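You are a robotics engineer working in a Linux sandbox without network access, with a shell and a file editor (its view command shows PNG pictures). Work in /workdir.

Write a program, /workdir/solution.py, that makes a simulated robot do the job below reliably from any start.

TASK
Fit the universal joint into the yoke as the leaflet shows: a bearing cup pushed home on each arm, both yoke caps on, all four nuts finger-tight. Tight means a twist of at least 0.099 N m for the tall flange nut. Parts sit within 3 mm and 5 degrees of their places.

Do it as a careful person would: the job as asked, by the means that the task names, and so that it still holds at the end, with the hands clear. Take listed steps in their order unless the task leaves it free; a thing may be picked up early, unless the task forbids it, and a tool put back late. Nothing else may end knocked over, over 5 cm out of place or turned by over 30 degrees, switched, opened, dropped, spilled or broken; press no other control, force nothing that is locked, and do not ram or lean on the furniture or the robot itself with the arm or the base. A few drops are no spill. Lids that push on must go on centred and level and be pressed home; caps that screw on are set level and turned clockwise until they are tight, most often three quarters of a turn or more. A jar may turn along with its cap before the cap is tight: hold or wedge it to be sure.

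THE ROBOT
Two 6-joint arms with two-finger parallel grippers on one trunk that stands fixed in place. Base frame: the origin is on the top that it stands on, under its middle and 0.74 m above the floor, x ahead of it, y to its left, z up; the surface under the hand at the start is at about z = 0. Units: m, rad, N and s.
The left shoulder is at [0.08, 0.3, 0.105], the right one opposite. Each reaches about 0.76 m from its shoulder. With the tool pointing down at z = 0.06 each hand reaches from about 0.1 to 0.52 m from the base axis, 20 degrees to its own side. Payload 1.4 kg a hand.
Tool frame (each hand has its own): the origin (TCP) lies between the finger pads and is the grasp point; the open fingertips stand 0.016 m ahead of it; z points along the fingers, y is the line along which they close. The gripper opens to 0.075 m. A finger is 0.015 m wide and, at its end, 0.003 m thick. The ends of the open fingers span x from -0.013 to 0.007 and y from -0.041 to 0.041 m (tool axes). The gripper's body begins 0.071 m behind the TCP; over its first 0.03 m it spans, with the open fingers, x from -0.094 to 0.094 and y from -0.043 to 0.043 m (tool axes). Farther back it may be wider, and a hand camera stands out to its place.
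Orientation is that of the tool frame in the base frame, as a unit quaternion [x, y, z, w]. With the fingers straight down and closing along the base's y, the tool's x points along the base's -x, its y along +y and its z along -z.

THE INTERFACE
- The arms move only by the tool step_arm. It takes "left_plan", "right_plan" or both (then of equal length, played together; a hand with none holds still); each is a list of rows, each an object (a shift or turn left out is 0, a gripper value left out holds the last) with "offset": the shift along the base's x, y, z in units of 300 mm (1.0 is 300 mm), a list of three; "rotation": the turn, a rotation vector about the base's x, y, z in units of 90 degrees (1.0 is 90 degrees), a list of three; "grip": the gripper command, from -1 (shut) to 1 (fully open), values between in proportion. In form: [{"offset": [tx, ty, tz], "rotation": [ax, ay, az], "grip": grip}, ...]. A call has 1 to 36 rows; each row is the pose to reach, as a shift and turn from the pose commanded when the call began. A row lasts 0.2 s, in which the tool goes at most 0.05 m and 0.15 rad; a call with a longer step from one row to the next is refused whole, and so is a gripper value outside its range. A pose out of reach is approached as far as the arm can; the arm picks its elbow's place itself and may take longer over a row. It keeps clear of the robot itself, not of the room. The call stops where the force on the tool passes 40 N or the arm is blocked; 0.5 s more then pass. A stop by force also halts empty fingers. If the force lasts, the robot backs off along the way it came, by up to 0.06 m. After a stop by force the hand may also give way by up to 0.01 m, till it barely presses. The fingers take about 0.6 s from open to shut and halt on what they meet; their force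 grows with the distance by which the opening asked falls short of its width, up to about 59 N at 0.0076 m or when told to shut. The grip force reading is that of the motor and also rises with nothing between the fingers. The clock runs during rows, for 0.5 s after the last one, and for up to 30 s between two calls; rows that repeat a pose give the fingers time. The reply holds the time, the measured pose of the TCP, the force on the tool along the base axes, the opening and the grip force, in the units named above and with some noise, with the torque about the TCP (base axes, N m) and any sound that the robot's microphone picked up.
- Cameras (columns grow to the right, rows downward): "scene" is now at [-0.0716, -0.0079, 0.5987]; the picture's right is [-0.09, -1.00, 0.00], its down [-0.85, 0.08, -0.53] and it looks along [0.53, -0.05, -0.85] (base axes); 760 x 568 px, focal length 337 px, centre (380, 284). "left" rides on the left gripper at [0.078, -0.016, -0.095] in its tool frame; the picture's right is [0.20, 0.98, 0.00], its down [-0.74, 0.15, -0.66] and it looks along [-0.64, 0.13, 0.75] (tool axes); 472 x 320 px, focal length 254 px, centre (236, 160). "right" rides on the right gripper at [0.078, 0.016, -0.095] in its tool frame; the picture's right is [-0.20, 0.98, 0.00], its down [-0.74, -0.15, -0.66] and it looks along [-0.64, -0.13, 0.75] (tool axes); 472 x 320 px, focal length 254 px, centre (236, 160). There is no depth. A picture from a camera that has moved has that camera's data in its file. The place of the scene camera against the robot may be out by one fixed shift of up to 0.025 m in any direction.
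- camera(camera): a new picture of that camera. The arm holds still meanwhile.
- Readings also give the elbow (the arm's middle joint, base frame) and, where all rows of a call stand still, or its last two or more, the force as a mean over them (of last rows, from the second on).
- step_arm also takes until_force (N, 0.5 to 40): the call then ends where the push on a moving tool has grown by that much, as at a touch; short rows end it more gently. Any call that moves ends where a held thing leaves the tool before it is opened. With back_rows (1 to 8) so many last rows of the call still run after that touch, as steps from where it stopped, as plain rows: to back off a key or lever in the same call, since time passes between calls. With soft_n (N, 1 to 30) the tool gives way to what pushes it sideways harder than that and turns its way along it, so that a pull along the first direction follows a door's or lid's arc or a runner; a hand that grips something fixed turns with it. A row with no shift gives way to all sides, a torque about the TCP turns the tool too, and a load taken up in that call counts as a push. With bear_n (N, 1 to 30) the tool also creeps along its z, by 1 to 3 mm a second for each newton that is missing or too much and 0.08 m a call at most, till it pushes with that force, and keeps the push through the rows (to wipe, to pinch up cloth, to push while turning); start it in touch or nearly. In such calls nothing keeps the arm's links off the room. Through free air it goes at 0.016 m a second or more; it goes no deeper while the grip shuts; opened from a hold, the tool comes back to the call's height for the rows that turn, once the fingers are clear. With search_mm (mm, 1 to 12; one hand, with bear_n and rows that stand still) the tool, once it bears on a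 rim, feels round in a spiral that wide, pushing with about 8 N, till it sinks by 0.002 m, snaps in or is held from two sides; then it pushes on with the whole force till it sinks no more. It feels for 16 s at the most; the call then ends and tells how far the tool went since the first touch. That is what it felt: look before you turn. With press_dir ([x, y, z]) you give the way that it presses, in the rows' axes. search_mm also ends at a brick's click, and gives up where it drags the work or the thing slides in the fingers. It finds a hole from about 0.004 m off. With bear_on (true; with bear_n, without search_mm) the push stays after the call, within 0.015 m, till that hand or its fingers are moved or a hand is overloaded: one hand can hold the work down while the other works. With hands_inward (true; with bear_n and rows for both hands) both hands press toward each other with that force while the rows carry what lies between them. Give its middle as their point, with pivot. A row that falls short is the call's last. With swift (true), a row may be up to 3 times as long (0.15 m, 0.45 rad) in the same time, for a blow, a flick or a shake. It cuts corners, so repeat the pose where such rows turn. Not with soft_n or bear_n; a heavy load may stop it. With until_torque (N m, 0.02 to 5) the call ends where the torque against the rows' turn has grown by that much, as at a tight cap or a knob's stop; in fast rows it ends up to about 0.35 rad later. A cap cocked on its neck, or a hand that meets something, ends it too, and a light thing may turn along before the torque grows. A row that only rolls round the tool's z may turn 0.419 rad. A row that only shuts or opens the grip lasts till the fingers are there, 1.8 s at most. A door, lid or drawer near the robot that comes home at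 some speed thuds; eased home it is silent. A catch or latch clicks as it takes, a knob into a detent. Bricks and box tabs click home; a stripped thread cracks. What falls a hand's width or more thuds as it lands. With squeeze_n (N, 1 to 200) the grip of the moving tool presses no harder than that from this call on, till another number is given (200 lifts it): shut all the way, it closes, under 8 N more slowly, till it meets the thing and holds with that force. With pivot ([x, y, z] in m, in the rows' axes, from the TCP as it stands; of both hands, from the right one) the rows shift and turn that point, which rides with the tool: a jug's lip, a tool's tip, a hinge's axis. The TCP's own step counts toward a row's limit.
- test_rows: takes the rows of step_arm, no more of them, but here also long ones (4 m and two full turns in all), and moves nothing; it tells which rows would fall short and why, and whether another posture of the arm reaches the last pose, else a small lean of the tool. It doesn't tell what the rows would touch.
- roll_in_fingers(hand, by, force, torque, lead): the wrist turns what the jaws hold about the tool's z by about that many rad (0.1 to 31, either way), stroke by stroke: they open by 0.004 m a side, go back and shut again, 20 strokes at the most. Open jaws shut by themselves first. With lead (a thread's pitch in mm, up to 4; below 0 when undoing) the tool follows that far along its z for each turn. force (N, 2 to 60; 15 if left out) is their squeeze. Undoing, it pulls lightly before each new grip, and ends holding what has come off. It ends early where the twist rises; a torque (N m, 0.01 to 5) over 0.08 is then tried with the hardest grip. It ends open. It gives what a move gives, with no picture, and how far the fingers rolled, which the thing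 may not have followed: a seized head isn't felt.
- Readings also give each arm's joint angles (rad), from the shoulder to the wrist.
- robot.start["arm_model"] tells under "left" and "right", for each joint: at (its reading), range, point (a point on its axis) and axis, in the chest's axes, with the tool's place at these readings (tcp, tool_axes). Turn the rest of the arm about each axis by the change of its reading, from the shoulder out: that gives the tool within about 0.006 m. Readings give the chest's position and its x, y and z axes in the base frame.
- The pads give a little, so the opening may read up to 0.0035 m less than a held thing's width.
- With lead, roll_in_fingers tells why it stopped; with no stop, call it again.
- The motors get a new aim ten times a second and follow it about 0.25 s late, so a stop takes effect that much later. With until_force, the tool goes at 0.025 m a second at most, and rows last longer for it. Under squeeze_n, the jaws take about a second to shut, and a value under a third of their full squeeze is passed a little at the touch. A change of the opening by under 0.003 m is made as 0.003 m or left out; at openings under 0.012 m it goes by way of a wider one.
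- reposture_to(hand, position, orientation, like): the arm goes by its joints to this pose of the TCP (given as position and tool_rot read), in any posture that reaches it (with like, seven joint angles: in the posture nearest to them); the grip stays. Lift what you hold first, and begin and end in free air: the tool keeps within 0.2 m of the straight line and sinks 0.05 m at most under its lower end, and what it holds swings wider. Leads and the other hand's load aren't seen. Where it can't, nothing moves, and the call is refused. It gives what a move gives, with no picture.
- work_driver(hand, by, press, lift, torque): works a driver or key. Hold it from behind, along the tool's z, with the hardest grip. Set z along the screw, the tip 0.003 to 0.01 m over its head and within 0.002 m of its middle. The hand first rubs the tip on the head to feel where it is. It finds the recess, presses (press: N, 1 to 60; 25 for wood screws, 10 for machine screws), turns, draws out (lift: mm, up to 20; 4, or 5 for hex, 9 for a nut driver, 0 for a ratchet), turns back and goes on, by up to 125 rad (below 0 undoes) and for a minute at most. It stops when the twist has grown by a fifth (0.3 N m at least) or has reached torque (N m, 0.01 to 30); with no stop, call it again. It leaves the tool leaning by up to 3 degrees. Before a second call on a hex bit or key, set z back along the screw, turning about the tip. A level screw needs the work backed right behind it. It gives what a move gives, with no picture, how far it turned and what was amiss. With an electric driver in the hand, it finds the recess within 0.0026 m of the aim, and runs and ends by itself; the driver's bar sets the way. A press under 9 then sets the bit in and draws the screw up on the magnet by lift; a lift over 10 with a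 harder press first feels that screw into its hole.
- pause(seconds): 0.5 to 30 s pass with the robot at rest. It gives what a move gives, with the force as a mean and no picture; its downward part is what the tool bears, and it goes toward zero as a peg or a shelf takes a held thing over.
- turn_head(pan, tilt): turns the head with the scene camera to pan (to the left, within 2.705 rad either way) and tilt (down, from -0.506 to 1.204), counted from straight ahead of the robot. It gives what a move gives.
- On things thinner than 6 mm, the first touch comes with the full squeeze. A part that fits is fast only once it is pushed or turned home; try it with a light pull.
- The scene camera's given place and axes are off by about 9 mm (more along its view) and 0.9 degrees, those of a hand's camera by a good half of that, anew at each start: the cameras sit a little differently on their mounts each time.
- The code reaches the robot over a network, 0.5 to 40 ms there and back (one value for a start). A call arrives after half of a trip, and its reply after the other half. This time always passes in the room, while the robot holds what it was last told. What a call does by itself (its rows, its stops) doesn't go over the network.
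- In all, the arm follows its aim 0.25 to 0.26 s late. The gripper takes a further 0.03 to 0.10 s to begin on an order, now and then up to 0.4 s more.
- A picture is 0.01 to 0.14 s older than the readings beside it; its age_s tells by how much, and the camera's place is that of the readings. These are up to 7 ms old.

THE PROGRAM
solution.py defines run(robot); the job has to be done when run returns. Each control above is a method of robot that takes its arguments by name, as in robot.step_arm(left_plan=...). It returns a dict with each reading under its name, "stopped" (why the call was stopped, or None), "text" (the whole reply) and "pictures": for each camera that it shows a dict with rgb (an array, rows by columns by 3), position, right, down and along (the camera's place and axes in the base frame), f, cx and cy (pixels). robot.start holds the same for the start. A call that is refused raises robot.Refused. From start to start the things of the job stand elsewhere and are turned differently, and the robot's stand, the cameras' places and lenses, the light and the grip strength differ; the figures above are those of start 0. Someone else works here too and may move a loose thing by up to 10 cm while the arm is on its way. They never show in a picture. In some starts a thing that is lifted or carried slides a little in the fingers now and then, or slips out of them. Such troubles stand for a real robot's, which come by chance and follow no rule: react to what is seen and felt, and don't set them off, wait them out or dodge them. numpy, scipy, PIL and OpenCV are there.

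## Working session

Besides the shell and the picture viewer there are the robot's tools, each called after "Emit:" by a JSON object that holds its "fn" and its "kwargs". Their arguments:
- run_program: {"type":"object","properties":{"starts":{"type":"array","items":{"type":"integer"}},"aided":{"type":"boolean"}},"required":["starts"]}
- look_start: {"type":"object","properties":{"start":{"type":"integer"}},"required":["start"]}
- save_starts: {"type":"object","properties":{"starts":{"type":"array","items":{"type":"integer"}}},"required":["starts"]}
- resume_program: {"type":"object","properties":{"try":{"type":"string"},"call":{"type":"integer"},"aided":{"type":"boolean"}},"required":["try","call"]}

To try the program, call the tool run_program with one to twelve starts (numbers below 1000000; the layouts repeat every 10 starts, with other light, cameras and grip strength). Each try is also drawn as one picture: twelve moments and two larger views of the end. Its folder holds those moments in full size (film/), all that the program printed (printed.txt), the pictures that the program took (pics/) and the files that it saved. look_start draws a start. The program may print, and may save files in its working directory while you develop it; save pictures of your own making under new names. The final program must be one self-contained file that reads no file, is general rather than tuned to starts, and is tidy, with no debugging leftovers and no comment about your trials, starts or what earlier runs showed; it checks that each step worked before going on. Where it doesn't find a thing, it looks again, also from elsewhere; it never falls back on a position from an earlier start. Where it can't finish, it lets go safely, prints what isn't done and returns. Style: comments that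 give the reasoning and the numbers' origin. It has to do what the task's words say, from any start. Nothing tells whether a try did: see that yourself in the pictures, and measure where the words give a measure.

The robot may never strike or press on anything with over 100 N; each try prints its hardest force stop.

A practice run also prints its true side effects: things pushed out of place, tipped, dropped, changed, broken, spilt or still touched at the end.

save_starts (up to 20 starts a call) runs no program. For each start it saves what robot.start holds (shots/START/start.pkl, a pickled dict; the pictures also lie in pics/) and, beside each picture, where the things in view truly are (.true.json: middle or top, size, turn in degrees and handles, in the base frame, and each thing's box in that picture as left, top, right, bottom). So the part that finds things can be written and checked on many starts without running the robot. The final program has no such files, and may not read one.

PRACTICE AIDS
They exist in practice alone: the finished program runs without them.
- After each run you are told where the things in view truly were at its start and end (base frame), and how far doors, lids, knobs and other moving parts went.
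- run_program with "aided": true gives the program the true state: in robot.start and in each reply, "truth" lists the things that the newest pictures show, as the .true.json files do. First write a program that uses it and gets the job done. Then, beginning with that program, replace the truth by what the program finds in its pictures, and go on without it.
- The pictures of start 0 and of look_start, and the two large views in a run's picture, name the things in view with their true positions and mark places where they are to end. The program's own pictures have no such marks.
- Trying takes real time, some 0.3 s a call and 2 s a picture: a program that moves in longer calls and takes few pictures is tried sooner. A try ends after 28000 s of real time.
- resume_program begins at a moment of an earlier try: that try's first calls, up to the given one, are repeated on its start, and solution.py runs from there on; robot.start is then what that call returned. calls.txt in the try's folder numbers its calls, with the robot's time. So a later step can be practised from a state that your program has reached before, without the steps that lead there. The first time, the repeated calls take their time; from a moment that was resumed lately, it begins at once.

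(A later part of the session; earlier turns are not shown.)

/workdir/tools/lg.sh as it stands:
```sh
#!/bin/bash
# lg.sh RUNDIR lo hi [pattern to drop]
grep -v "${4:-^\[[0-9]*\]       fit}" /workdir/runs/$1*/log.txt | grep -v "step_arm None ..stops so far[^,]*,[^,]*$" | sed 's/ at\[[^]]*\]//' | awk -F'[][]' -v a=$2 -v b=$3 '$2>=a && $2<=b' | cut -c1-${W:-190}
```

```bash
cd /workdir && W=230 tools/lg.sh 033_start14 455 560 xxx | head -220
```

```text
[455]       fit YOKE 0.00 n0 [0.0 0.0 0.0 0.0 0.0 0.0]
[455]       fit NUT 0.96 n79 [0.5 -0.5 -2.2 0.2 -0.3 0.4]
[455]       locate merit 1.52
[455]    relocate -> [359.6 -195.2 4.3 0.1 -0.4 40.1] (0.2s) truth [-0 2 3] y70.0 t0
[456]    open_to 0 ->  (0.0s) w=12.2 g=27.3 F=[-2.6, 0.3, 0.0] M=[0.0, 0.0, -0.01]
[457]    glide ->  (0.0s) miss[-0.0 0.5 -2.0 0.0 -0.1 0.0] w=12.2 g=27.1 F=[0.5, -0.4, -1.4] M=[0.02, -0.05, 0.01]
[457] > put t=826.6 real=809
[458]       fit YOKE 0.00 n0 [0.0 0.0 0.0 0.0 0.0 0.0]
[458]       fit NUT 0.94 n54 [0.6 0.4 0.8 0.2 -0.2 0.0]
[458]    watch ->  (0.1s) UNTIED held[-1.6 -0.0 -1.1 -0.0 -0.2 -0.0] off seat[126.3 67.1 -60.9] truth [-1 1 2] y69.0 t0
[458]    put -> Choice(0.3 right w=None short=0.0  place[0.0 0.0 0.0 0.0 0.0 120.0]) (0.0s) 
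[458] > insert Choice(0.3 right w=None short=0.0  place[0.0 0.0 0.0 0.0 0.0 120.0]) t=826.6 real=809
[459]    travel ->  (0.4s) right miss[0.1 1.8 1.9 0.2 -0.3 0.4] q=[44 3 100 57 5 13] w=12.2 g=27.2 F=[-2.2, -2.8, -1.2] M=[0.05, -0.01, 0.03]
[459] > line_up Choice(0.3 right w=None short=0.0  place[0.0 0.0 0.0 0.0 0.0 120.0]) [0.0 0.0 0.7] [2.4 -0.0 12.9 -0.0 -160.2 0.0] t=829.4 real=812
[460]       fit YOKE 0.89 n106 [0.7 -1.1 -0.7 0.4 0.3 -0.1]
[460]       fit YOKE 0.64 n101 [0.9 -1.1 -2.1 0.3 0.1 -0.1]
[460]       fit NUT 0.83 n54 [0.0 -0.1 -0.0 0.1 -0.2 -0.0]
[460]    watch ->  (0.3s) held[-1.6 -0.1 -1.1 -0.0 -0.4 0.0] off seat[-3.3 -0.7 19.0] truth [-0 -0 0] y61.0 t1
[461]    glide ->  (0.0s) miss[0.5 -1.8 0.8 -0.6 0.1 -0.4] w=12.2 g=27.2 F=[0.2, 0.6, -0.7] M=[-0.02, -0.01, 0.01]
[462]       fit YOKE 0.94 n94 [1.5 -1.8 -0.9 0.3 0.2 -0.4]
[462]       fit YOKE 0.65 n110 [2.0 -2.1 -4.7 0.1 -0.1 0.7]
[462]       fit NUT 0.92 n54 [-0.0 -0.1 0.1 0.1 -0.1 0.0]
[462]    watch ->  (0.3s) held[-1.6 -0.0 -1.2 -0.0 -0.5 -0.0] off seat[1.3 -0.3 13.7] truth [-1 -1 0] y60.0 t2
[463]    glide ->  (0.0s) miss[-1.4 -0.6 -1.6 -0.3 0.3 -0.0] w=12.2 g=27.2 F=[2.2, 3.5, 1.3] M=[-0.05, 0.0, -0.01]
[464]       fit YOKE 0.97 n87 [1.1 -1.5 -0.4 0.3 0.3 -0.3]
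[464]       fit YOKE 0.55 n97 [1.5 -1.5 -4.4 0.1 -0.1 -0.1]
[464]       fit NUT 0.86 n54 [0.0 -0.0 0.0 0.1 -0.1 0.0]
[464]    watch ->  (0.3s) held[-1.6 -0.0 -1.2 -0.1 -0.7 0.0] off seat[1.0 -1.1 8.6] truth [-1 -0 0] y60.0 t2
[465]    glide ->  (0.0s) miss[-0.0 -0.2 0.3 -0.0 -0.1 -0.1] w=12.2 g=27.4 F=[-3.1, -1.2, -1.1] M=[-0.07, 0.0, 0.01]
[466]       fit YOKE 0.98 n86 [1.1 -1.2 -0.9 0.4 0.3 -0.2]
[466]       fit YOKE 0.52 n99 [1.5 -1.1 -4.7 0.3 -0.3 -0.0]
[466]       fit NUT 0.92 n54 [0.1 -0.0 -0.0 0.1 -0.0 0.0]
[466]    watch ->  (0.3s) held[-1.6 -0.0 -1.2 -0.0 -0.7 0.0] off seat[0.5 0.0 9.6] truth [-1 -1 0] y60.0 t2
[466] > work_in Choice(0.3 right w=None short=0.0  place[0.0 0.0 0.0 0.0 0.0 120.0]) [0.0 0.0 0.7] t=833.6 real=819
[467]    press ->  (0.0s) 0.0N miss[-0.0 0.6 -0.2 0.2 0.1 -0.0] w=12.2 g=27.6 F=[0.1, 0.2, -0.7] M=[-0.05, 0.01, 0.0]
[468]       fit YOKE 0.97 n89 [0.4 -0.8 -0.6 0.3 0.2 -0.1]
[468]       fit YOKE 0.67 n82 [2.0 0.1 -4.0 -0.5 0.3 0.0]
[468]       fit NUT 0.87 n54 [-0.1 -0.1 0.1 0.1 -0.1 -0.0]
[468]    watch ->  (0.3s) held[-1.6 -0.0 -1.3 -0.0 -0.8 0.0] off seat[-0.0 0.7 1.6] truth [-1 -0 0] y60.0 t2
[469]    press ->  (0.0s) 0.0N miss[0.4 0.2 0.8 0.4 -0.0 0.0] w=12.2 g=27.7 F=[2.1, 2.1, 2.9] M=[-0.04, 0.11, 0.03]
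[470]       fit YOKE 0.95 n87 [0.0 -0.6 -0.8 0.5 0.3 -0.0]
[470]       fit YOKE 0.56 n93 [0.6 -0.3 -4.3 0.0 -0.3 0.3]
[470]       fit NUT 0.88 n54 [-0.3 -0.2 -0.1 0.2 -0.4 -0.0]
[470]    watch ->  (0.3s) held[-1.2 0.0 -1.3 0.0 -1.2 0.0] off seat[-0.1 0.3 -0.2] truth [-0 -0 0] y60.0 t0
[470] < work_in -0.0002
[471]    press ->  (0.0s) 0.1N miss[0.3 -0.5 0.1 0.0 0.0 -0.1] w=12.2 g=27.4 F=[1.7, 1.5, 2.8] M=[-0.16, 0.06, -0.04]
[472]    open_to 0.0192 ->  (0.0s) w=19.2 g=0.1 F=[2.6, 1.6, 1.2] M=[-0.02, 0.0, -0.01]
[473]    glide ->  (0.0s) miss[1.9 1.3 -1.1 0.5 -0.0 0.3] w=19.2 g=0.1 F=[1.6, -0.5, -2.9] M=[0.0, -0.04, 0.02]
[473] > finish t=848.1 real=830
[473] > check t=848.1 real=830
[473] > visit [292.3 -68.2 111.0] nut[292.9 -68.7 98.9 0.7 -0.0 -89.9] truth [-1 0 0] y60.0 t0 [0.0 0.0 1000.0] t=848.1 real=830
[474]    open_to 0.0750 ->  (0.0s) w=74.6 g=0.2 F=[2.2, 1.2, 0.6] M=[0.01, 0.0, 0.04]
[475]    travel ->  (0.2s) right miss[-1.8 -2.1 -1.2 -0.1 0.5 -0.4] q=[43 -12 109 53 2 4] w=74.6 g=0.1 F=[0.0, -0.6, -0.2] M=[-0.06, -0.01, -0.04]
[476]       fit YOKE 0.97 n63 [-0.0 -0.1 -0.3 0.4 0.3 0.2]
[476]       fit YOKE 0.97 n63 [-0.1 -0.1 -0.3 0.4 0.3 0.1]
[476]       fit NUT 0.96 n81 [0.0 -0.0 0.1 0.7 -0.6 -0.6]
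[476]       fit NUT 0.93 n81 [-0.2 -0.0 0.2 0.6 -0.9 -0.9]
[476]       fit NUT 0.93 n81 [0.2 -0.0 0.0 0.7 -0.2 -0.2]
[476]       through 0.19 score 0.41 along 0.61
[476]    measure -> [292.3 -68.3 99.1 1.0 0.0 -90.2] (0.2s) off seat[0.0 0.0 0.1] truth [-0 -0 -0] y60.0 t0
[476] > screw t=850.9 real=833
[477]    open_to 0.0220 ->  (0.0s) w=21.6 g=0.1 F=[0.9, 0.6, 0.7] M=[0.04, 0.02, -0.04]
[478]    travel ->  (0.2s) right miss[0.2 0.6 0.9 0.1 0.1 -0.4] q=[51 10 92 78 -0 -99] w=21.6 g=0.0 F=[2.2, 1.4, 1.8] M=[0.01, 0.03, -0.03]
[479]       fit YOKE 0.83 n166 [-0.1 -0.5 -0.7 0.2 0.2 -0.1]
[479]       fit YOKE 0.84 n165 [-0.1 -0.5 -0.7 0.2 0.2 -0.1]
[479]       fit NUT 0.97 n80 [0.3 -0.2 0.4 0.2 0.1 0.0]
[480]    glide ->  (0.0s) miss[-0.2 -0.5 -0.3 -0.4 0.1 0.1] w=21.6 g=0.1 F=[-0.8, -2.2, -0.8] M=[-0.01, 0.03, -0.02]
[481]       fit YOKE 0.87 n171 [0.8 -1.5 -1.3 -0.1 0.1 -0.1]
[481]       fit YOKE 0.80 n175 [1.1 -1.7 -1.3 -0.2 -0.7 -0.1]
[482]    glide ->  (0.0s) miss[0.1 0.6 0.4 -0.1 0.1 0.1] w=21.6 g=0.0 F=[-3.3, -3.0, -1.5] M=[0.02, -0.01, -0.05]
[483]    open_to 0 ->  (0.0s) w=12.5 g=16.6 F=[0.3, 2.3, 1.5] M=[-0.09, -0.03, -0.04]
[484]    turn None by 194 w=12.5 g=16.7 F=[3.0, 0.7, 4.6] M=[-0.01, -0.11, 0.06]
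[485]    open_to 0.0220 ->  (0.0s) w=22.4 g=0.1 F=[-0.6, -0.5, -0.8] M=[-0.02, 0.01, -0.02]
[487]       fit YOKE 0.93 n97 [-1.5 1.5 0.3 0.0 -0.3 0.1]
[487]       fit YOKE 0.93 n97 [-1.5 1.5 0.3 0.0 -0.3 0.1]
[487]       fit NUT 0.88 n27 [0.3 -0.4 -1.7 0.2 -0.1 -3.9]
[488]    glide ->  (0.0s) miss[0.0 -19.1 3.3 -4.8 -1.2 -0.5] w=22.1 g=0.0 F=[4.8, -11.2, 3.5] M=[-0.09, 0.09, -0.07]
[489]    open_to 0 ->  (0.0s) w=0.0 g=0.0 F=[5.0, -4.9, 4.1] M=[-0.21, -0.09, -0.05]
[490]    turn None by 182 w=0.0 g=0.0 F=[2.8, 2.8, 0.8] M=[-0.04, -0.02, 0.04]
[491]    open_to 0.0220 ->  (0.0s) w=21.8 g=0.1 F=[4.2, 3.1, 2.3] M=[-0.05, -0.02, 0.04]
[493]       fit YOKE 0.81 n160 [1.4 -1.7 -0.8 0.2 -0.1 -0.2]
[493]       fit YOKE 0.79 n158 [1.4 -1.9 -0.9 0.2 -0.1 -0.2]
[493]       fit NUT 0.92 n78 [0.1 -0.1 1.5 0.2 0.3 10.3]
[494]    glide ->  (0.0s) miss[-2.1 16.0 -2.9 4.0 1.3 0.3] w=21.8 g=0.1 F=[-0.1, 8.8, -2.6] M=[-0.02, -0.04, -0.11]
[495]    open_to 0 ->  (0.0s) w=0.0 g=41.2 F=[-4.5, 2.0, -5.4] M=[0.09, -0.04, 0.04]
[496]    turn None by 194 w=0.0 g=41.2 F=[4.8, 1.6, 1.7] M=[-0.08, 0.01, 0.01]
[497]    open_to 0.0220 ->  (0.0s) w=21.8 g=0.0 F=[0.6, 0.1, -0.4] M=[0.02, -0.06, 0.02]
[499]       fit YOKE 0.84 n130 [2.7 -1.4 -0.9 -0.1 -0.3 -0.2]
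[499]       fit YOKE 0.85 n130 [2.7 -1.4 -0.9 -0.1 -0.3 -0.1]
[499]       fit NUT 0.93 n56 [-0.0 -0.2 0.9 -0.0 0.6 -3.7]
[500]    glide ->  (0.0s) miss[-17.6 -9.4 -0.3 -1.9 4.1 0.3] w=21.1 g=0.1 F=[-13.9, -4.5, 6.5] M=[0.23, 0.02, 0.07]
[501]    open_to 0 ->  (0.0s) w=0.0 g=41.9 F=[-8.8, -3.4, 5.6] M=[0.15, 0.1, 0.05]
[502]    turn None by 176 w=0.0 g=41.5 F=[4.7, 2.8, 1.4] M=[-0.02, 0.05, 0.05]
[503]    open_to 0.0220 ->  (0.0s) w=22.1 g=0.0 F=[0.4, 0.1, 0.4] M=[0.03, 0.0, 0.0]
[505]       fit YOKE 0.90 n127 [3.7 -1.2 -0.9 -0.0 -0.3 -0.1]
[505]       fit YOKE 0.90 n127 [3.7 -1.2 -0.9 -0.0 -0.3 -0.1]
[505]       fit NUT 0.92 n44 [0.4 -0.1 0.2 0.0 0.5 0.5]
[506]    glide ->  (0.0s) miss[-15.4 -11.9 -0.9 -3.0 4.0 -0.8] w=20.5 g=0.1 F=[-17.5, -7.1, 7.8] M=[0.23, -0.06, 0.07]
[507]    open_to 0 ->  (0.0s) w=0.0 g=6.0 F=[-14.9, -6.4, 6.4] M=[0.11, 0.01, 0.05]
[508]     step_arm None ['right hand out of reach, approached as far as the arm can: row 7 (row 7: joint 4 at its end (1 is at the shoulder); short by 0.003 m and 0.279 rad)']
[508]    turn out of reach by 89 w=0.0 g=5.5 F=[-1.1, -2.4, -0.9] M=[0.03, 0.04, 0.03]
[509]    open_to 0.0220 ->  (0.0s) w=22.1 g=0.0 F=[-4.8, -3.4, -2.3] M=[0.05, 0.03, 0.04]
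[511]       fit YOKE 0.91 n121 [0.0 -1.1 -0.6 0.2 0.0 -0.0]
[511]       fit YOKE 0.92 n120 [0.0 -1.1 -0.6 0.2 0.0 -0.1]
[511]       fit NUT 0.91 n79 [0.1 0.0 1.3 -0.0 0.0 4.7]
[512]    glide ->  (0.0s) miss[1.7 0.7 -0.2 -0.0 -0.1 -0.2] w=22.1 g=0.1 F=[2.7, 2.7, 1.2] M=[-0.01, -0.03, -0.06]
[513]    open_to 0 ->  (0.0s) w=12.5 g=18.5 F=[2.6, 3.2, 2.9] M=[-0.06, 0.06, -0.02]
[514]    turn None by 210 w=12.5 g=17.5 F=[3.6, 3.2, 2.6] M=[-0.07, -0.01, 0.06]
[515]    open_to 0.0220 ->  (0.0s) w=22.4 g=0.0 F=[0.0, 0.2, -0.8] M=[0.0, -0.03, -0.01]
[517]       fit YOKE 0.94 n102 [-1.3 1.6 -0.7 -0.1 -0.1 0.1]
[517]       fit YOKE 0.93 n102 [-1.3 1.6 -0.7 -0.1 -0.1 0.1]
[517]       fit NUT 0.87 n14 [0.1 -0.2 -0.8 -0.0 0.0 0.7]
[518]    glide ->  (0.0s) miss[-0.8 0.3 0.8 0.1 -0.7 -0.3] w=22.4 g=0.1 F=[-2.2, -3.1, -1.0] M=[-0.05, -0.04, -0.03]
[518] PRINT Working on the first nut: the first nut does not go down.
[518] > finish t=921.0 real=890
[518] > check t=921.0 real=890
[518] > visit [292.3 -68.2 111.0] nut[292.3 -68.2 97.2 0.0 0.0 -45.9] truth [-0 -0 1] y90.0 t0 [0.0 0.0 1000.0] t=921.0 real=890
[519]    open_to 0.0750 ->  (0.0s) w=74.9 g=0.1 F=[-0.1, -0.2, -0.1] M=[0.0, 0.0, -0.03]
[520]    travel ->  (0.2s) right miss[0.3 0.2 -1.5 -0.1 0.1 0.9] q=[31 3 95 72 -28 -67] w=74.9 g=0.1 F=[-0.2, -0.9, -1.1] M=[-0.05, -0.08, 0.02]
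[521]       fit YOKE 0.90 n115 [0.6 -0.7 -0.6 -0.1 0.1 -0.0]
[521]       fit YOKE 0.90 n115 [0.6 -0.7 -0.6 -0.1 0.1 -0.0]
[521]       fit NUT 0.97 n78 [0.1 -0.0 -0.2 1.1 0.0 8.9]
[521]       fit NUT 0.95 n79 [0.0 -0.0 -0.2 1.1 0.2 -9.8]
[521]       fit NUT 0.95 n79 [-0.1 -0.3 -0.0 1.2 0.2 -9.8]
[521]       through 0.45 score 0.43 along 0.62
[521]    measure -> [292.4 -69.3 98.8 0.9 0.7 -60.8] (0.2s) off seat[1.0 0.1 -0.2] truth [-0 1 -1] y90.0 t0
[521] > screw t=925.0 real=894
[522]    open_to 0.0220 ->  (0.0s) w=23.9 g=0.0 F=[-1.3, -0.6, -1.6] M=[-0.01, 0.01, 0.03]
[523]    travel ->  (0.2s) right miss[-0.4 0.8 0.0 0.5 0.1 -0.3] q=[50 15 86 78 -0 -69] w=21.1 g=0.1 F=[-3.1, -3.0, -1.8] M=[0.02, -0.03, -0.04]
[524]       fit YOKE 0.78 n145 [0.4 -1.7 -0.5 0.1 -0.1 -0.1]
[524]       fit YOKE 0.78 n148 [0.6 -2.0 -1.5 -0.0 -0.1 -0.2]
[524]       fit NUT 0.93 n80 [0.2 -0.1 0.5 0.2 0.1 1.0]
[525]    glide ->  (0.0s) miss[-0.5 -0.4 0.0 -0.4 0.1 0.1] w=21.1 g=0.1 F=[0.4, 2.3, 1.2] M=[0.02, 0.02, 0.01]
[526]       fit YOKE 0.88 n130 [0.9 -2.0 -0.7 0.3 -0.2 -0.1]
[526]       fit YOKE 0.88 n130 [0.9 -2.0 -0.7 0.3 -0.2 -0.1]
[527]    glide ->  (0.0s) miss[0.1 0.4 -0.1 -0.4 0.0 0.2] w=21.1 g=0.0 F=[2.1, 3.4, 1.4] M=[-0.01, 0.0, -0.06]
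[528]    open_to 0 ->  (0.0s) w=12.5 g=16.8 F=[-3.5, -3.0, -0.7] M=[0.05, -0.12, 0.03]
[529]    turn None by 180 w=12.5 g=17.0 F=[1.9, 1.6, 3.6] M=[0.07, -0.05, 0.07]
[530]    open_to 0.0220 ->  (0.0s) w=22.4 g=0.1 F=[0.7, 0.3, 0.1] M=[0.0, 0.01, -0.02]
[532]       fit YOKE 0.92 n95 [-1.2 1.2 -1.0 -0.2 -0.1 -0.1]
[532]       fit YOKE 0.92 n95 [-1.2 1.2 -1.0 -0.2 -0.1 -0.1]
[532]       fit NUT 0.80 n36 [0.2 -0.5 -1.6 0.3 -0.3 -3.4]
[533]    glide ->  (0.0s) miss[-4.0 -18.8 3.8 -4.8 -0.1 -0.1] w=22.1 g=0.1 F=[-1.6, -13.3, 1.8] M=[0.01, -0.03, -0.02]
[534]    open_to 0 ->  (0.0s) w=0.0 g=0.0 F=[1.4, -6.5, 4.4] M=[-0.09, -0.13, -0.03]
[535]    turn None by 167 w=0.0 g=0.6 F=[-5.3, -3.5, -0.6] M=[0.02, 0.07, 0.03]
[536]    open_to 0.0220 ->  (0.0s) w=22.1 g=0.0 F=[0.2, -0.3, 0.3] M=[0.03, 0.06, 0.01]
[538]       fit YOKE 0.93 n121 [-0.2 2.2 0.0 0.1 -0.1 0.2]
[538]       fit YOKE 0.93 n121 [-0.2 2.2 -0.0 0.1 -0.1 0.2]
[538]       fit NUT 0.75 n35 [0.0 -0.3 -1.0 0.1 0.3 -1.1]
[539]    glide ->  (0.0s) miss[-15.1 -13.0 -0.3 -2.9 3.9 -0.4] w=20.8 g=0.0 F=[-9.7, -11.1, 5.4] M=[-0.01, -0.11, -0.01]
[540]    open_to 0 ->  (0.0s) w=0.0 g=0.0 F=[-2.6, -5.7, 6.6] M=[-0.13, 0.13, -0.02]
[541]    turn None by 180 w=0.8 g=0.0 F=[0.1, 1.5, 0.0] M=[0.0, -0.05, 0.0]
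[542]    open_to 0.0220 ->  (0.0s) w=21.8 g=0.1 F=[3.4, 3.4, 0.7] M=[-0.04, 0.01, 0.07]
[544]       fit YOKE 0.76 n189 [1.8 -2.3 -0.9 0.2 -0.3 -0.6]
[544]       fit YOKE 0.49 n187 [1.6 -2.3 -6.4 0.3 -0.2 -0.6]
[544]       fit NUT 0.69 n80 [-0.0 0.3 1.2 0.4 0.1 5.2]
[545]    glide ->  (0.0s) miss[9.3 18.4 -1.4 4.2 -1.4 1.0] w=21.6 g=0.0 F=[0.0, 5.1, 0.7] M=[-0.01, -0.07, -0.06]
[546]    open_to 0 ->  (0.0s) w=0.0 g=0.0 F=[-0.9, 1.3, -1.7] M=[0.03, 0.01, 0.01]
[547]    turn None by 195 w=0.0 g=0.0 F=[2.9, -2.9, 3.6] M=[-0.13, -0.01, 0.05]
[548]    open_to 0.0220 ->  (0.0s) w=21.6 g=0.0 F=[6.5, -3.9, 4.2] M=[0.0, 0.01, 0.07]
[550]       fit YOKE 0.92 n94 [-1.3 1.3 -0.8 0.1 -0.1 -0.1]
[550]       fit YOKE 0.92 n94 [-1.3 1.3 -0.8 0.1 -0.1 -0.1]
[550]       fit NUT 0.82 n51 [0.3 -0.1 0.1 -0.1 -0.1 -6.6]
[551]    glide ->  (0.0s) miss[2.3 7.4 -2.3 1.8 -0.5 1.0] w=22.1 g=0.2 F=[-4.0, -3.8, 0.9] M=[-0.11, 0.03, 0.01]
[552]    open_to 0 ->  (0.0s) w=12.2 g=16.2 F=[-2.0, -3.7, 0.0] M=[-0.04, 0.05, 0.0]
[553]    turn None by 167 w=13.0 g=19.6 F=[2.9, -6.7, 12.2] M=[0.06, -0.35, 0.1]
[554]    open_to 0.0220 ->  (0.0s) w=22.1 g=0.8 F=[0.6, -1.8, 2.7] M=[-0.1, 0.01, 0.06]
[556]       fit YOKE 0.86 n131 [0.4 1.6 -0.8 -0.1 -0.3 0.2]
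[556]       fit YOKE 0.86 n131 [0.4 1.6 -0.8 -0.1 -0.3 0.2]
[556]       fit NUT 0.77 n51 [0.1 -0.3 -0.3 0.1 0.3 1.8]
[557]    glide ->  (0.0s) miss[-17.4 -12.6 -2.6 -2.6 4.8 -1.2] w=20.8 g=0.2 F=[-9.5, -10.6, -0.8] M=[0.07, 0.02, -0.11]
[558]    open_to 0 ->  (0.0s) w=0.0 g=0.0 F=[-6.4, -6.0, 1.1] M=[0.0, 0.07, -0.06]
[559]    turn None by 178 w=0.3 g=0.0 F=[-1.2, -0.8, -1.7] M=[-0.09, -0.02, 0.02]
[560]    open_to 0.0220 ->  (0.0s) w=22.1 g=0.0 F=[-2.8, -0.8, -1.9] M=[-0.02, -0.05, 0.01]
```

```bash
cd /workdir && grep -l roll_in runs/*/calls.txt; for f in $(grep -l roll_in runs/*/calls.txt); do echo $f; grep roll_in $f | head -8 | cut -c1-220; done; ls; ls runs | tr '\n' ' '
```

```text
runs/025_start9/calls.txt
runs/025_start9/calls.txt
152 182.0 s roll_in_fingers
154 233.7 s roll_in_fingers
156 235.8 s roll_in_fingers
158 238.0 s roll_in_fingers
__pycache__
old
pics
runs
shots
solution.py
src
start0
tools
v
002_start1 003_start7 004_start7 005_start17 006_start17 008_start27 009_start9 010_start9 011_start9 012_start9 013_start9 014_start9 015_start9 016_start9 017_start9 018_start9 019_start9 020_start9 021_start9 022_start9 023_start9 024_start9 025_start9 026_start9 027_start9 028_start9 029_start9 030_start9 031_start4 031_start9 032_start4 032_start9 033_start14 033_start19 
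```

```bash
cd /workdir && grep -h "turn \|PRINT\|> screw\|> achieve" runs/033_start19/log.txt | sed 's/ at\[[^]]*\]//' | cut -c1-150 | awk -F'[][]' '$2>=590' | grep -v "w=0\.[0-9] " | head -150
```

```text
[602] > achieve the first nut t=1071.3 real=1058
[628] > screw t=1110.9 real=1101
[636]    turn None by 164 w=12.4 g=16.7 F=[2.4, 0.8, 5.7] M=[-0.11, -0.05, 0.03]
[660]    turn None by 207 w=12.4 g=17.2 F=[2.2, 0.4, 3.4] M=[-0.16, -0.01, -0.01]
[670] PRINT Working on the first nut: the first nut does not go down.
[673] > screw t=1177.8 real=1158
[681]    turn None by 137 w=12.4 g=17.9 F=[2.6, -0.4, 6.4] M=[-0.08, -0.06, -0.01]
[687]    turn None by 123 w=12.4 g=17.0 F=[0.2, -0.9, 3.4] M=[-0.04, -0.05, 0.06]
[693]    turn None by 123 w=13.9 g=16.7 F=[3.3, -1.4, 8.4] M=[0.01, -0.07, 0.05]
[699]    turn None by 125 w=12.4 g=17.9 F=[2.5, -2.1, 9.3] M=[-0.07, -0.02, 0.03]
[705]    turn None by 124 w=12.4 g=17.1 F=[-1.1, -4.0, 5.9] M=[0.02, -0.06, 0.03]
[711]    turn None by 123 w=12.4 g=18.1 F=[2.9, -0.4, 6.7] M=[-0.1, -0.13, 0.02]
[717]    turn None by 124 w=14.1 g=16.6 F=[2.8, -2.4, 8.0] M=[-0.07, -0.1, 0.03]
[723]    turn None by 207 w=12.7 g=17.3 F=[1.3, 1.9, 2.0] M=[-0.02, -0.14, 0.01]
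[729]    turn None by 192 w=12.4 g=17.7 F=[2.7, -1.4, 4.8] M=[-0.02, -0.11, 0.05]
[735]    turn None by 136 w=12.3 g=18.0 F=[2.2, -0.7, 6.3] M=[-0.1, -0.1, 0.0]
[741]    turn None by 124 w=14.1 g=17.8 F=[-2.5, -2.0, 0.9] M=[-0.07, -0.05, 0.0]
[747]    turn None by 124 w=12.4 g=16.8 F=[1.5, -3.8, 9.5] M=[0.07, -0.09, 0.03]
[753]    turn None by 110 w=12.4 g=19.2 F=[-2.4, -3.4, 1.2] M=[0.06, -0.13, 0.01]
[759]    turn None by 123 w=12.4 g=17.3 F=[-0.7, -1.2, 3.2] M=[-0.09, -0.09, 0.01]
[765]    turn None by 125 w=12.3 g=17.8 F=[0.7, -3.6, 5.1] M=[0.03, -0.09, -0.01]
[771]    turn None by 123 w=12.4 g=16.7 F=[3.4, -2.5, 7.9] M=[-0.03, 0.0, 0.06]
[777]    turn None by 124 w=13.9 g=19.8 F=[3.3, -1.3, 1.9] M=[0.02, -0.08, 0.06]
[783]    turn None by 110 w=13.7 g=18.8 F=[3.1, -0.7, 3.1] M=[0.02, -0.01, 0.04]
[789]    turn stopped in row 7 (right hand): the torque grew by the amount asked; the commanded pose is now the measured one by 27 w=12.6 g=19.8 F=[-4
[795]    turn stopped in row 3 (right hand): the torque grew by the amount asked; the commanded pose is now the measured one by 3 w=12.4 g=17.8 F=[2.9
[799] > achieve the second nut t=1367.7 real=1315
[830] > screw t=1420.0 real=1370
[838]    turn None by 208 w=12.4 g=16.1 F=[2.3, 1.1, 6.0] M=[-0.14, -0.03, 0.03]
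[880]    turn None by 163 w=12.4 g=16.3 F=[2.4, -0.5, 5.8] M=[-0.05, -0.11, -0.02]
[904]    turn None by 192 w=12.4 g=17.4 F=[3.1, 0.8, 6.1] M=[-0.11, 0.02, 0.07]
[970]    turn stopped in row 7 (right hand): the torque grew by the amount asked; the commanded pose is now the measured one by 33 w=12.4 g=17.2 F=[3.
[976]    turn stopped in row 3 (right hand): the torque grew by the amount asked; the commanded pose is now the measured one by 4 w=12.6 g=18.7 F=[2.2
[979] > achieve the third nut t=1677.4 real=1606
[1014] > screw t=1734.3 real=1668
[1022]    turn None by 205 w=12.4 g=17.2 F=[2.9, 0.6, 7.0] M=[-0.08, -0.07, 0.05]
[1056] PRINT Working on the third nut: the third nut does not go down.
[1059] > screw t=1808.2 real=1736
[1067]    turn None by 175 w=12.4 g=17.4 F=[1.0, -0.4, 7.8] M=[-0.11, -0.13, 0.07]
[1101] PRINT Working on the third nut: the third nut does not go down.
[1104] > screw t=1881.8 real=1802
[1112]    turn None by 121 w=12.4 g=17.5 F=[2.6, 0.9, 8.3] M=[-0.12, 0.01, 0.02]
[1118]    turn None by 135 w=14.1 g=16.7 F=[1.7, 0.3, 3.5] M=[-0.02, -0.04, 0.07]
[1124]    turn None by 109 w=12.4 g=18.5 F=[1.9, 0.3, 7.0] M=[-0.07, 0.0, 0.03]
[1130]    turn None by 122 w=14.1 g=16.1 F=[1.9, 0.5, 8.0] M=[-0.1, -0.03, 0.03]
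[1136]    turn None by 108 w=12.4 g=16.4 F=[0.1, -0.7, 3.5] M=[-0.08, -0.02, 0.01]
[1142]    turn None by 121 w=13.3 g=17.3 F=[2.3, -2.6, 4.7] M=[0.03, -0.07, 0.04]
[1148]    turn None by 135 w=12.4 g=18.1 F=[3.8, -1.3, 8.3] M=[-0.1, 0.02, 0.06]
[1154]    turn None by 123 w=13.8 g=19.8 F=[0.7, -0.7, 3.4] M=[-0.09, -0.02, 0.05]
[1160]    turn None by 109 w=12.4 g=16.3 F=[0.5, -0.8, 5.3] M=[-0.05, -0.09, -0.01]
[1166]    turn None by 123 w=12.4 g=17.1 F=[-0.3, -2.4, 7.7] M=[0.0, -0.09, 0.06]
[1172]    turn stopped in row 6 (right hand): the torque grew by the amount asked; the commanded pose is now the measured one by 26 w=12.4 g=16.8 F=[-
[1178]    turn stopped in row 3 (right hand): the torque grew by the amount asked; the commanded pose is now the measured one by 4 w=12.4 g=18.2 F=[1.
[1182] > achieve the fourth nut t=1996.4 real=1918
[1211] PRINT Working on the fourth nut: the yoke does not show from here.
[1220] PRINT Working on the fourth nut: the yoke does not show from here.
[1287] > screw t=2170.0 real=2144
[1296]    turn None by 209 w=12.4 g=16.4 F=[2.0, 0.2, 4.7] M=[-0.04, -0.12, 0.06]
[1350]    turn None by 209 w=12.4 g=17.6 F=[1.7, 0.3, 9.4] M=[-0.14, -0.05, 0.02]
[1366] PRINT Working on the fourth nut: the fourth nut does not go down.
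[1376] > screw t=2324.1 real=2310
[1385]    turn None by 194 w=12.4 g=17.3 F=[2.4, 1.3, 5.7] M=[-0.11, 0.01, 0.01]
[1427]    turn None by 209 w=15.0 g=18.0 F=[1.5, -1.4, 5.0] M=[0.0, -0.13, 0.03]
[1433]    turn stopped in row 26 (right hand): the torque grew by the amount asked; the commanded pose is now the measured one by 154 w=13.9 g=22.8 F=
[1445]    turn stopped in row 7 (right hand): the torque grew by the amount asked; the commanded pose is now the measured one by 31 w=12.7 g=20.6 F=[3
[1451]    turn None by 210 w=13.3 g=18.9 F=[3.1, 0.2, 7.2] M=[0.05, -0.08, -0.02]
[1469]    turn out of reach by 42 w=14.3 g=16.8 F=[-1.3, -1.4, 0.8] M=[0.01, -0.06, 0.07]
[1475]    turn out of reach by -0 w=14.3 g=17.4 F=[-3.1, 1.2, 0.3] M=[0.0, -0.09, -0.01]
[1478] PRINT Working on the fourth nut: a straight move is out of reach.
[1489] > screw t=2556.3 real=2594
[1498]    turn None by 152 w=13.3 g=18.6 F=[-2.6, -1.2, 0.9] M=[-0.01, -0.1, -0.01]
[1532] PRINT Working on the fourth nut: the fourth nut does not go down.
[1542] > screw t=2677.0 real=2743
[1551]    turn stopped in row 3 (right hand): the torque grew by the amount asked; the commanded pose is now the measured one by 3 w=12.7 g=17.7 F=[2.
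[1557]    turn stopped in row 3 (right hand): the torque grew by the amount asked; the commanded pose is now the measured one by 3 w=12.7 g=18.8 F=[1.
[1561] > achieve the cup of the first free arm t=2710.1 real=2780
[1564] > achieve the cup of the second free arm t=2712.9 real=2784
[1567] PRINT The joint is fitted and the nuts are tight.
```

```bash
cd /workdir; ls runs/025_start9 | head -30; grep -n -i -A3 "roll" runs/025_start9/printed.txt | cut -c1-400 | head -60
```

```text
calls.txt
ck_nuton.pkl
ck_nutover.pkl
d0126.jpg
d0128.jpg
d0130.jpg
d0132.jpg
d0135.jpg
d0137.jpg
d0139.jpg
d0141.jpg
d0143.jpg
d0145.jpg
d0147.jpg
d0149.jpg
d0151.jpg
d0153.jpg
d0155.jpg
d0157.jpg
d0159.jpg
film
film.png
log.txt
pics
printed.txt
solution.py
```

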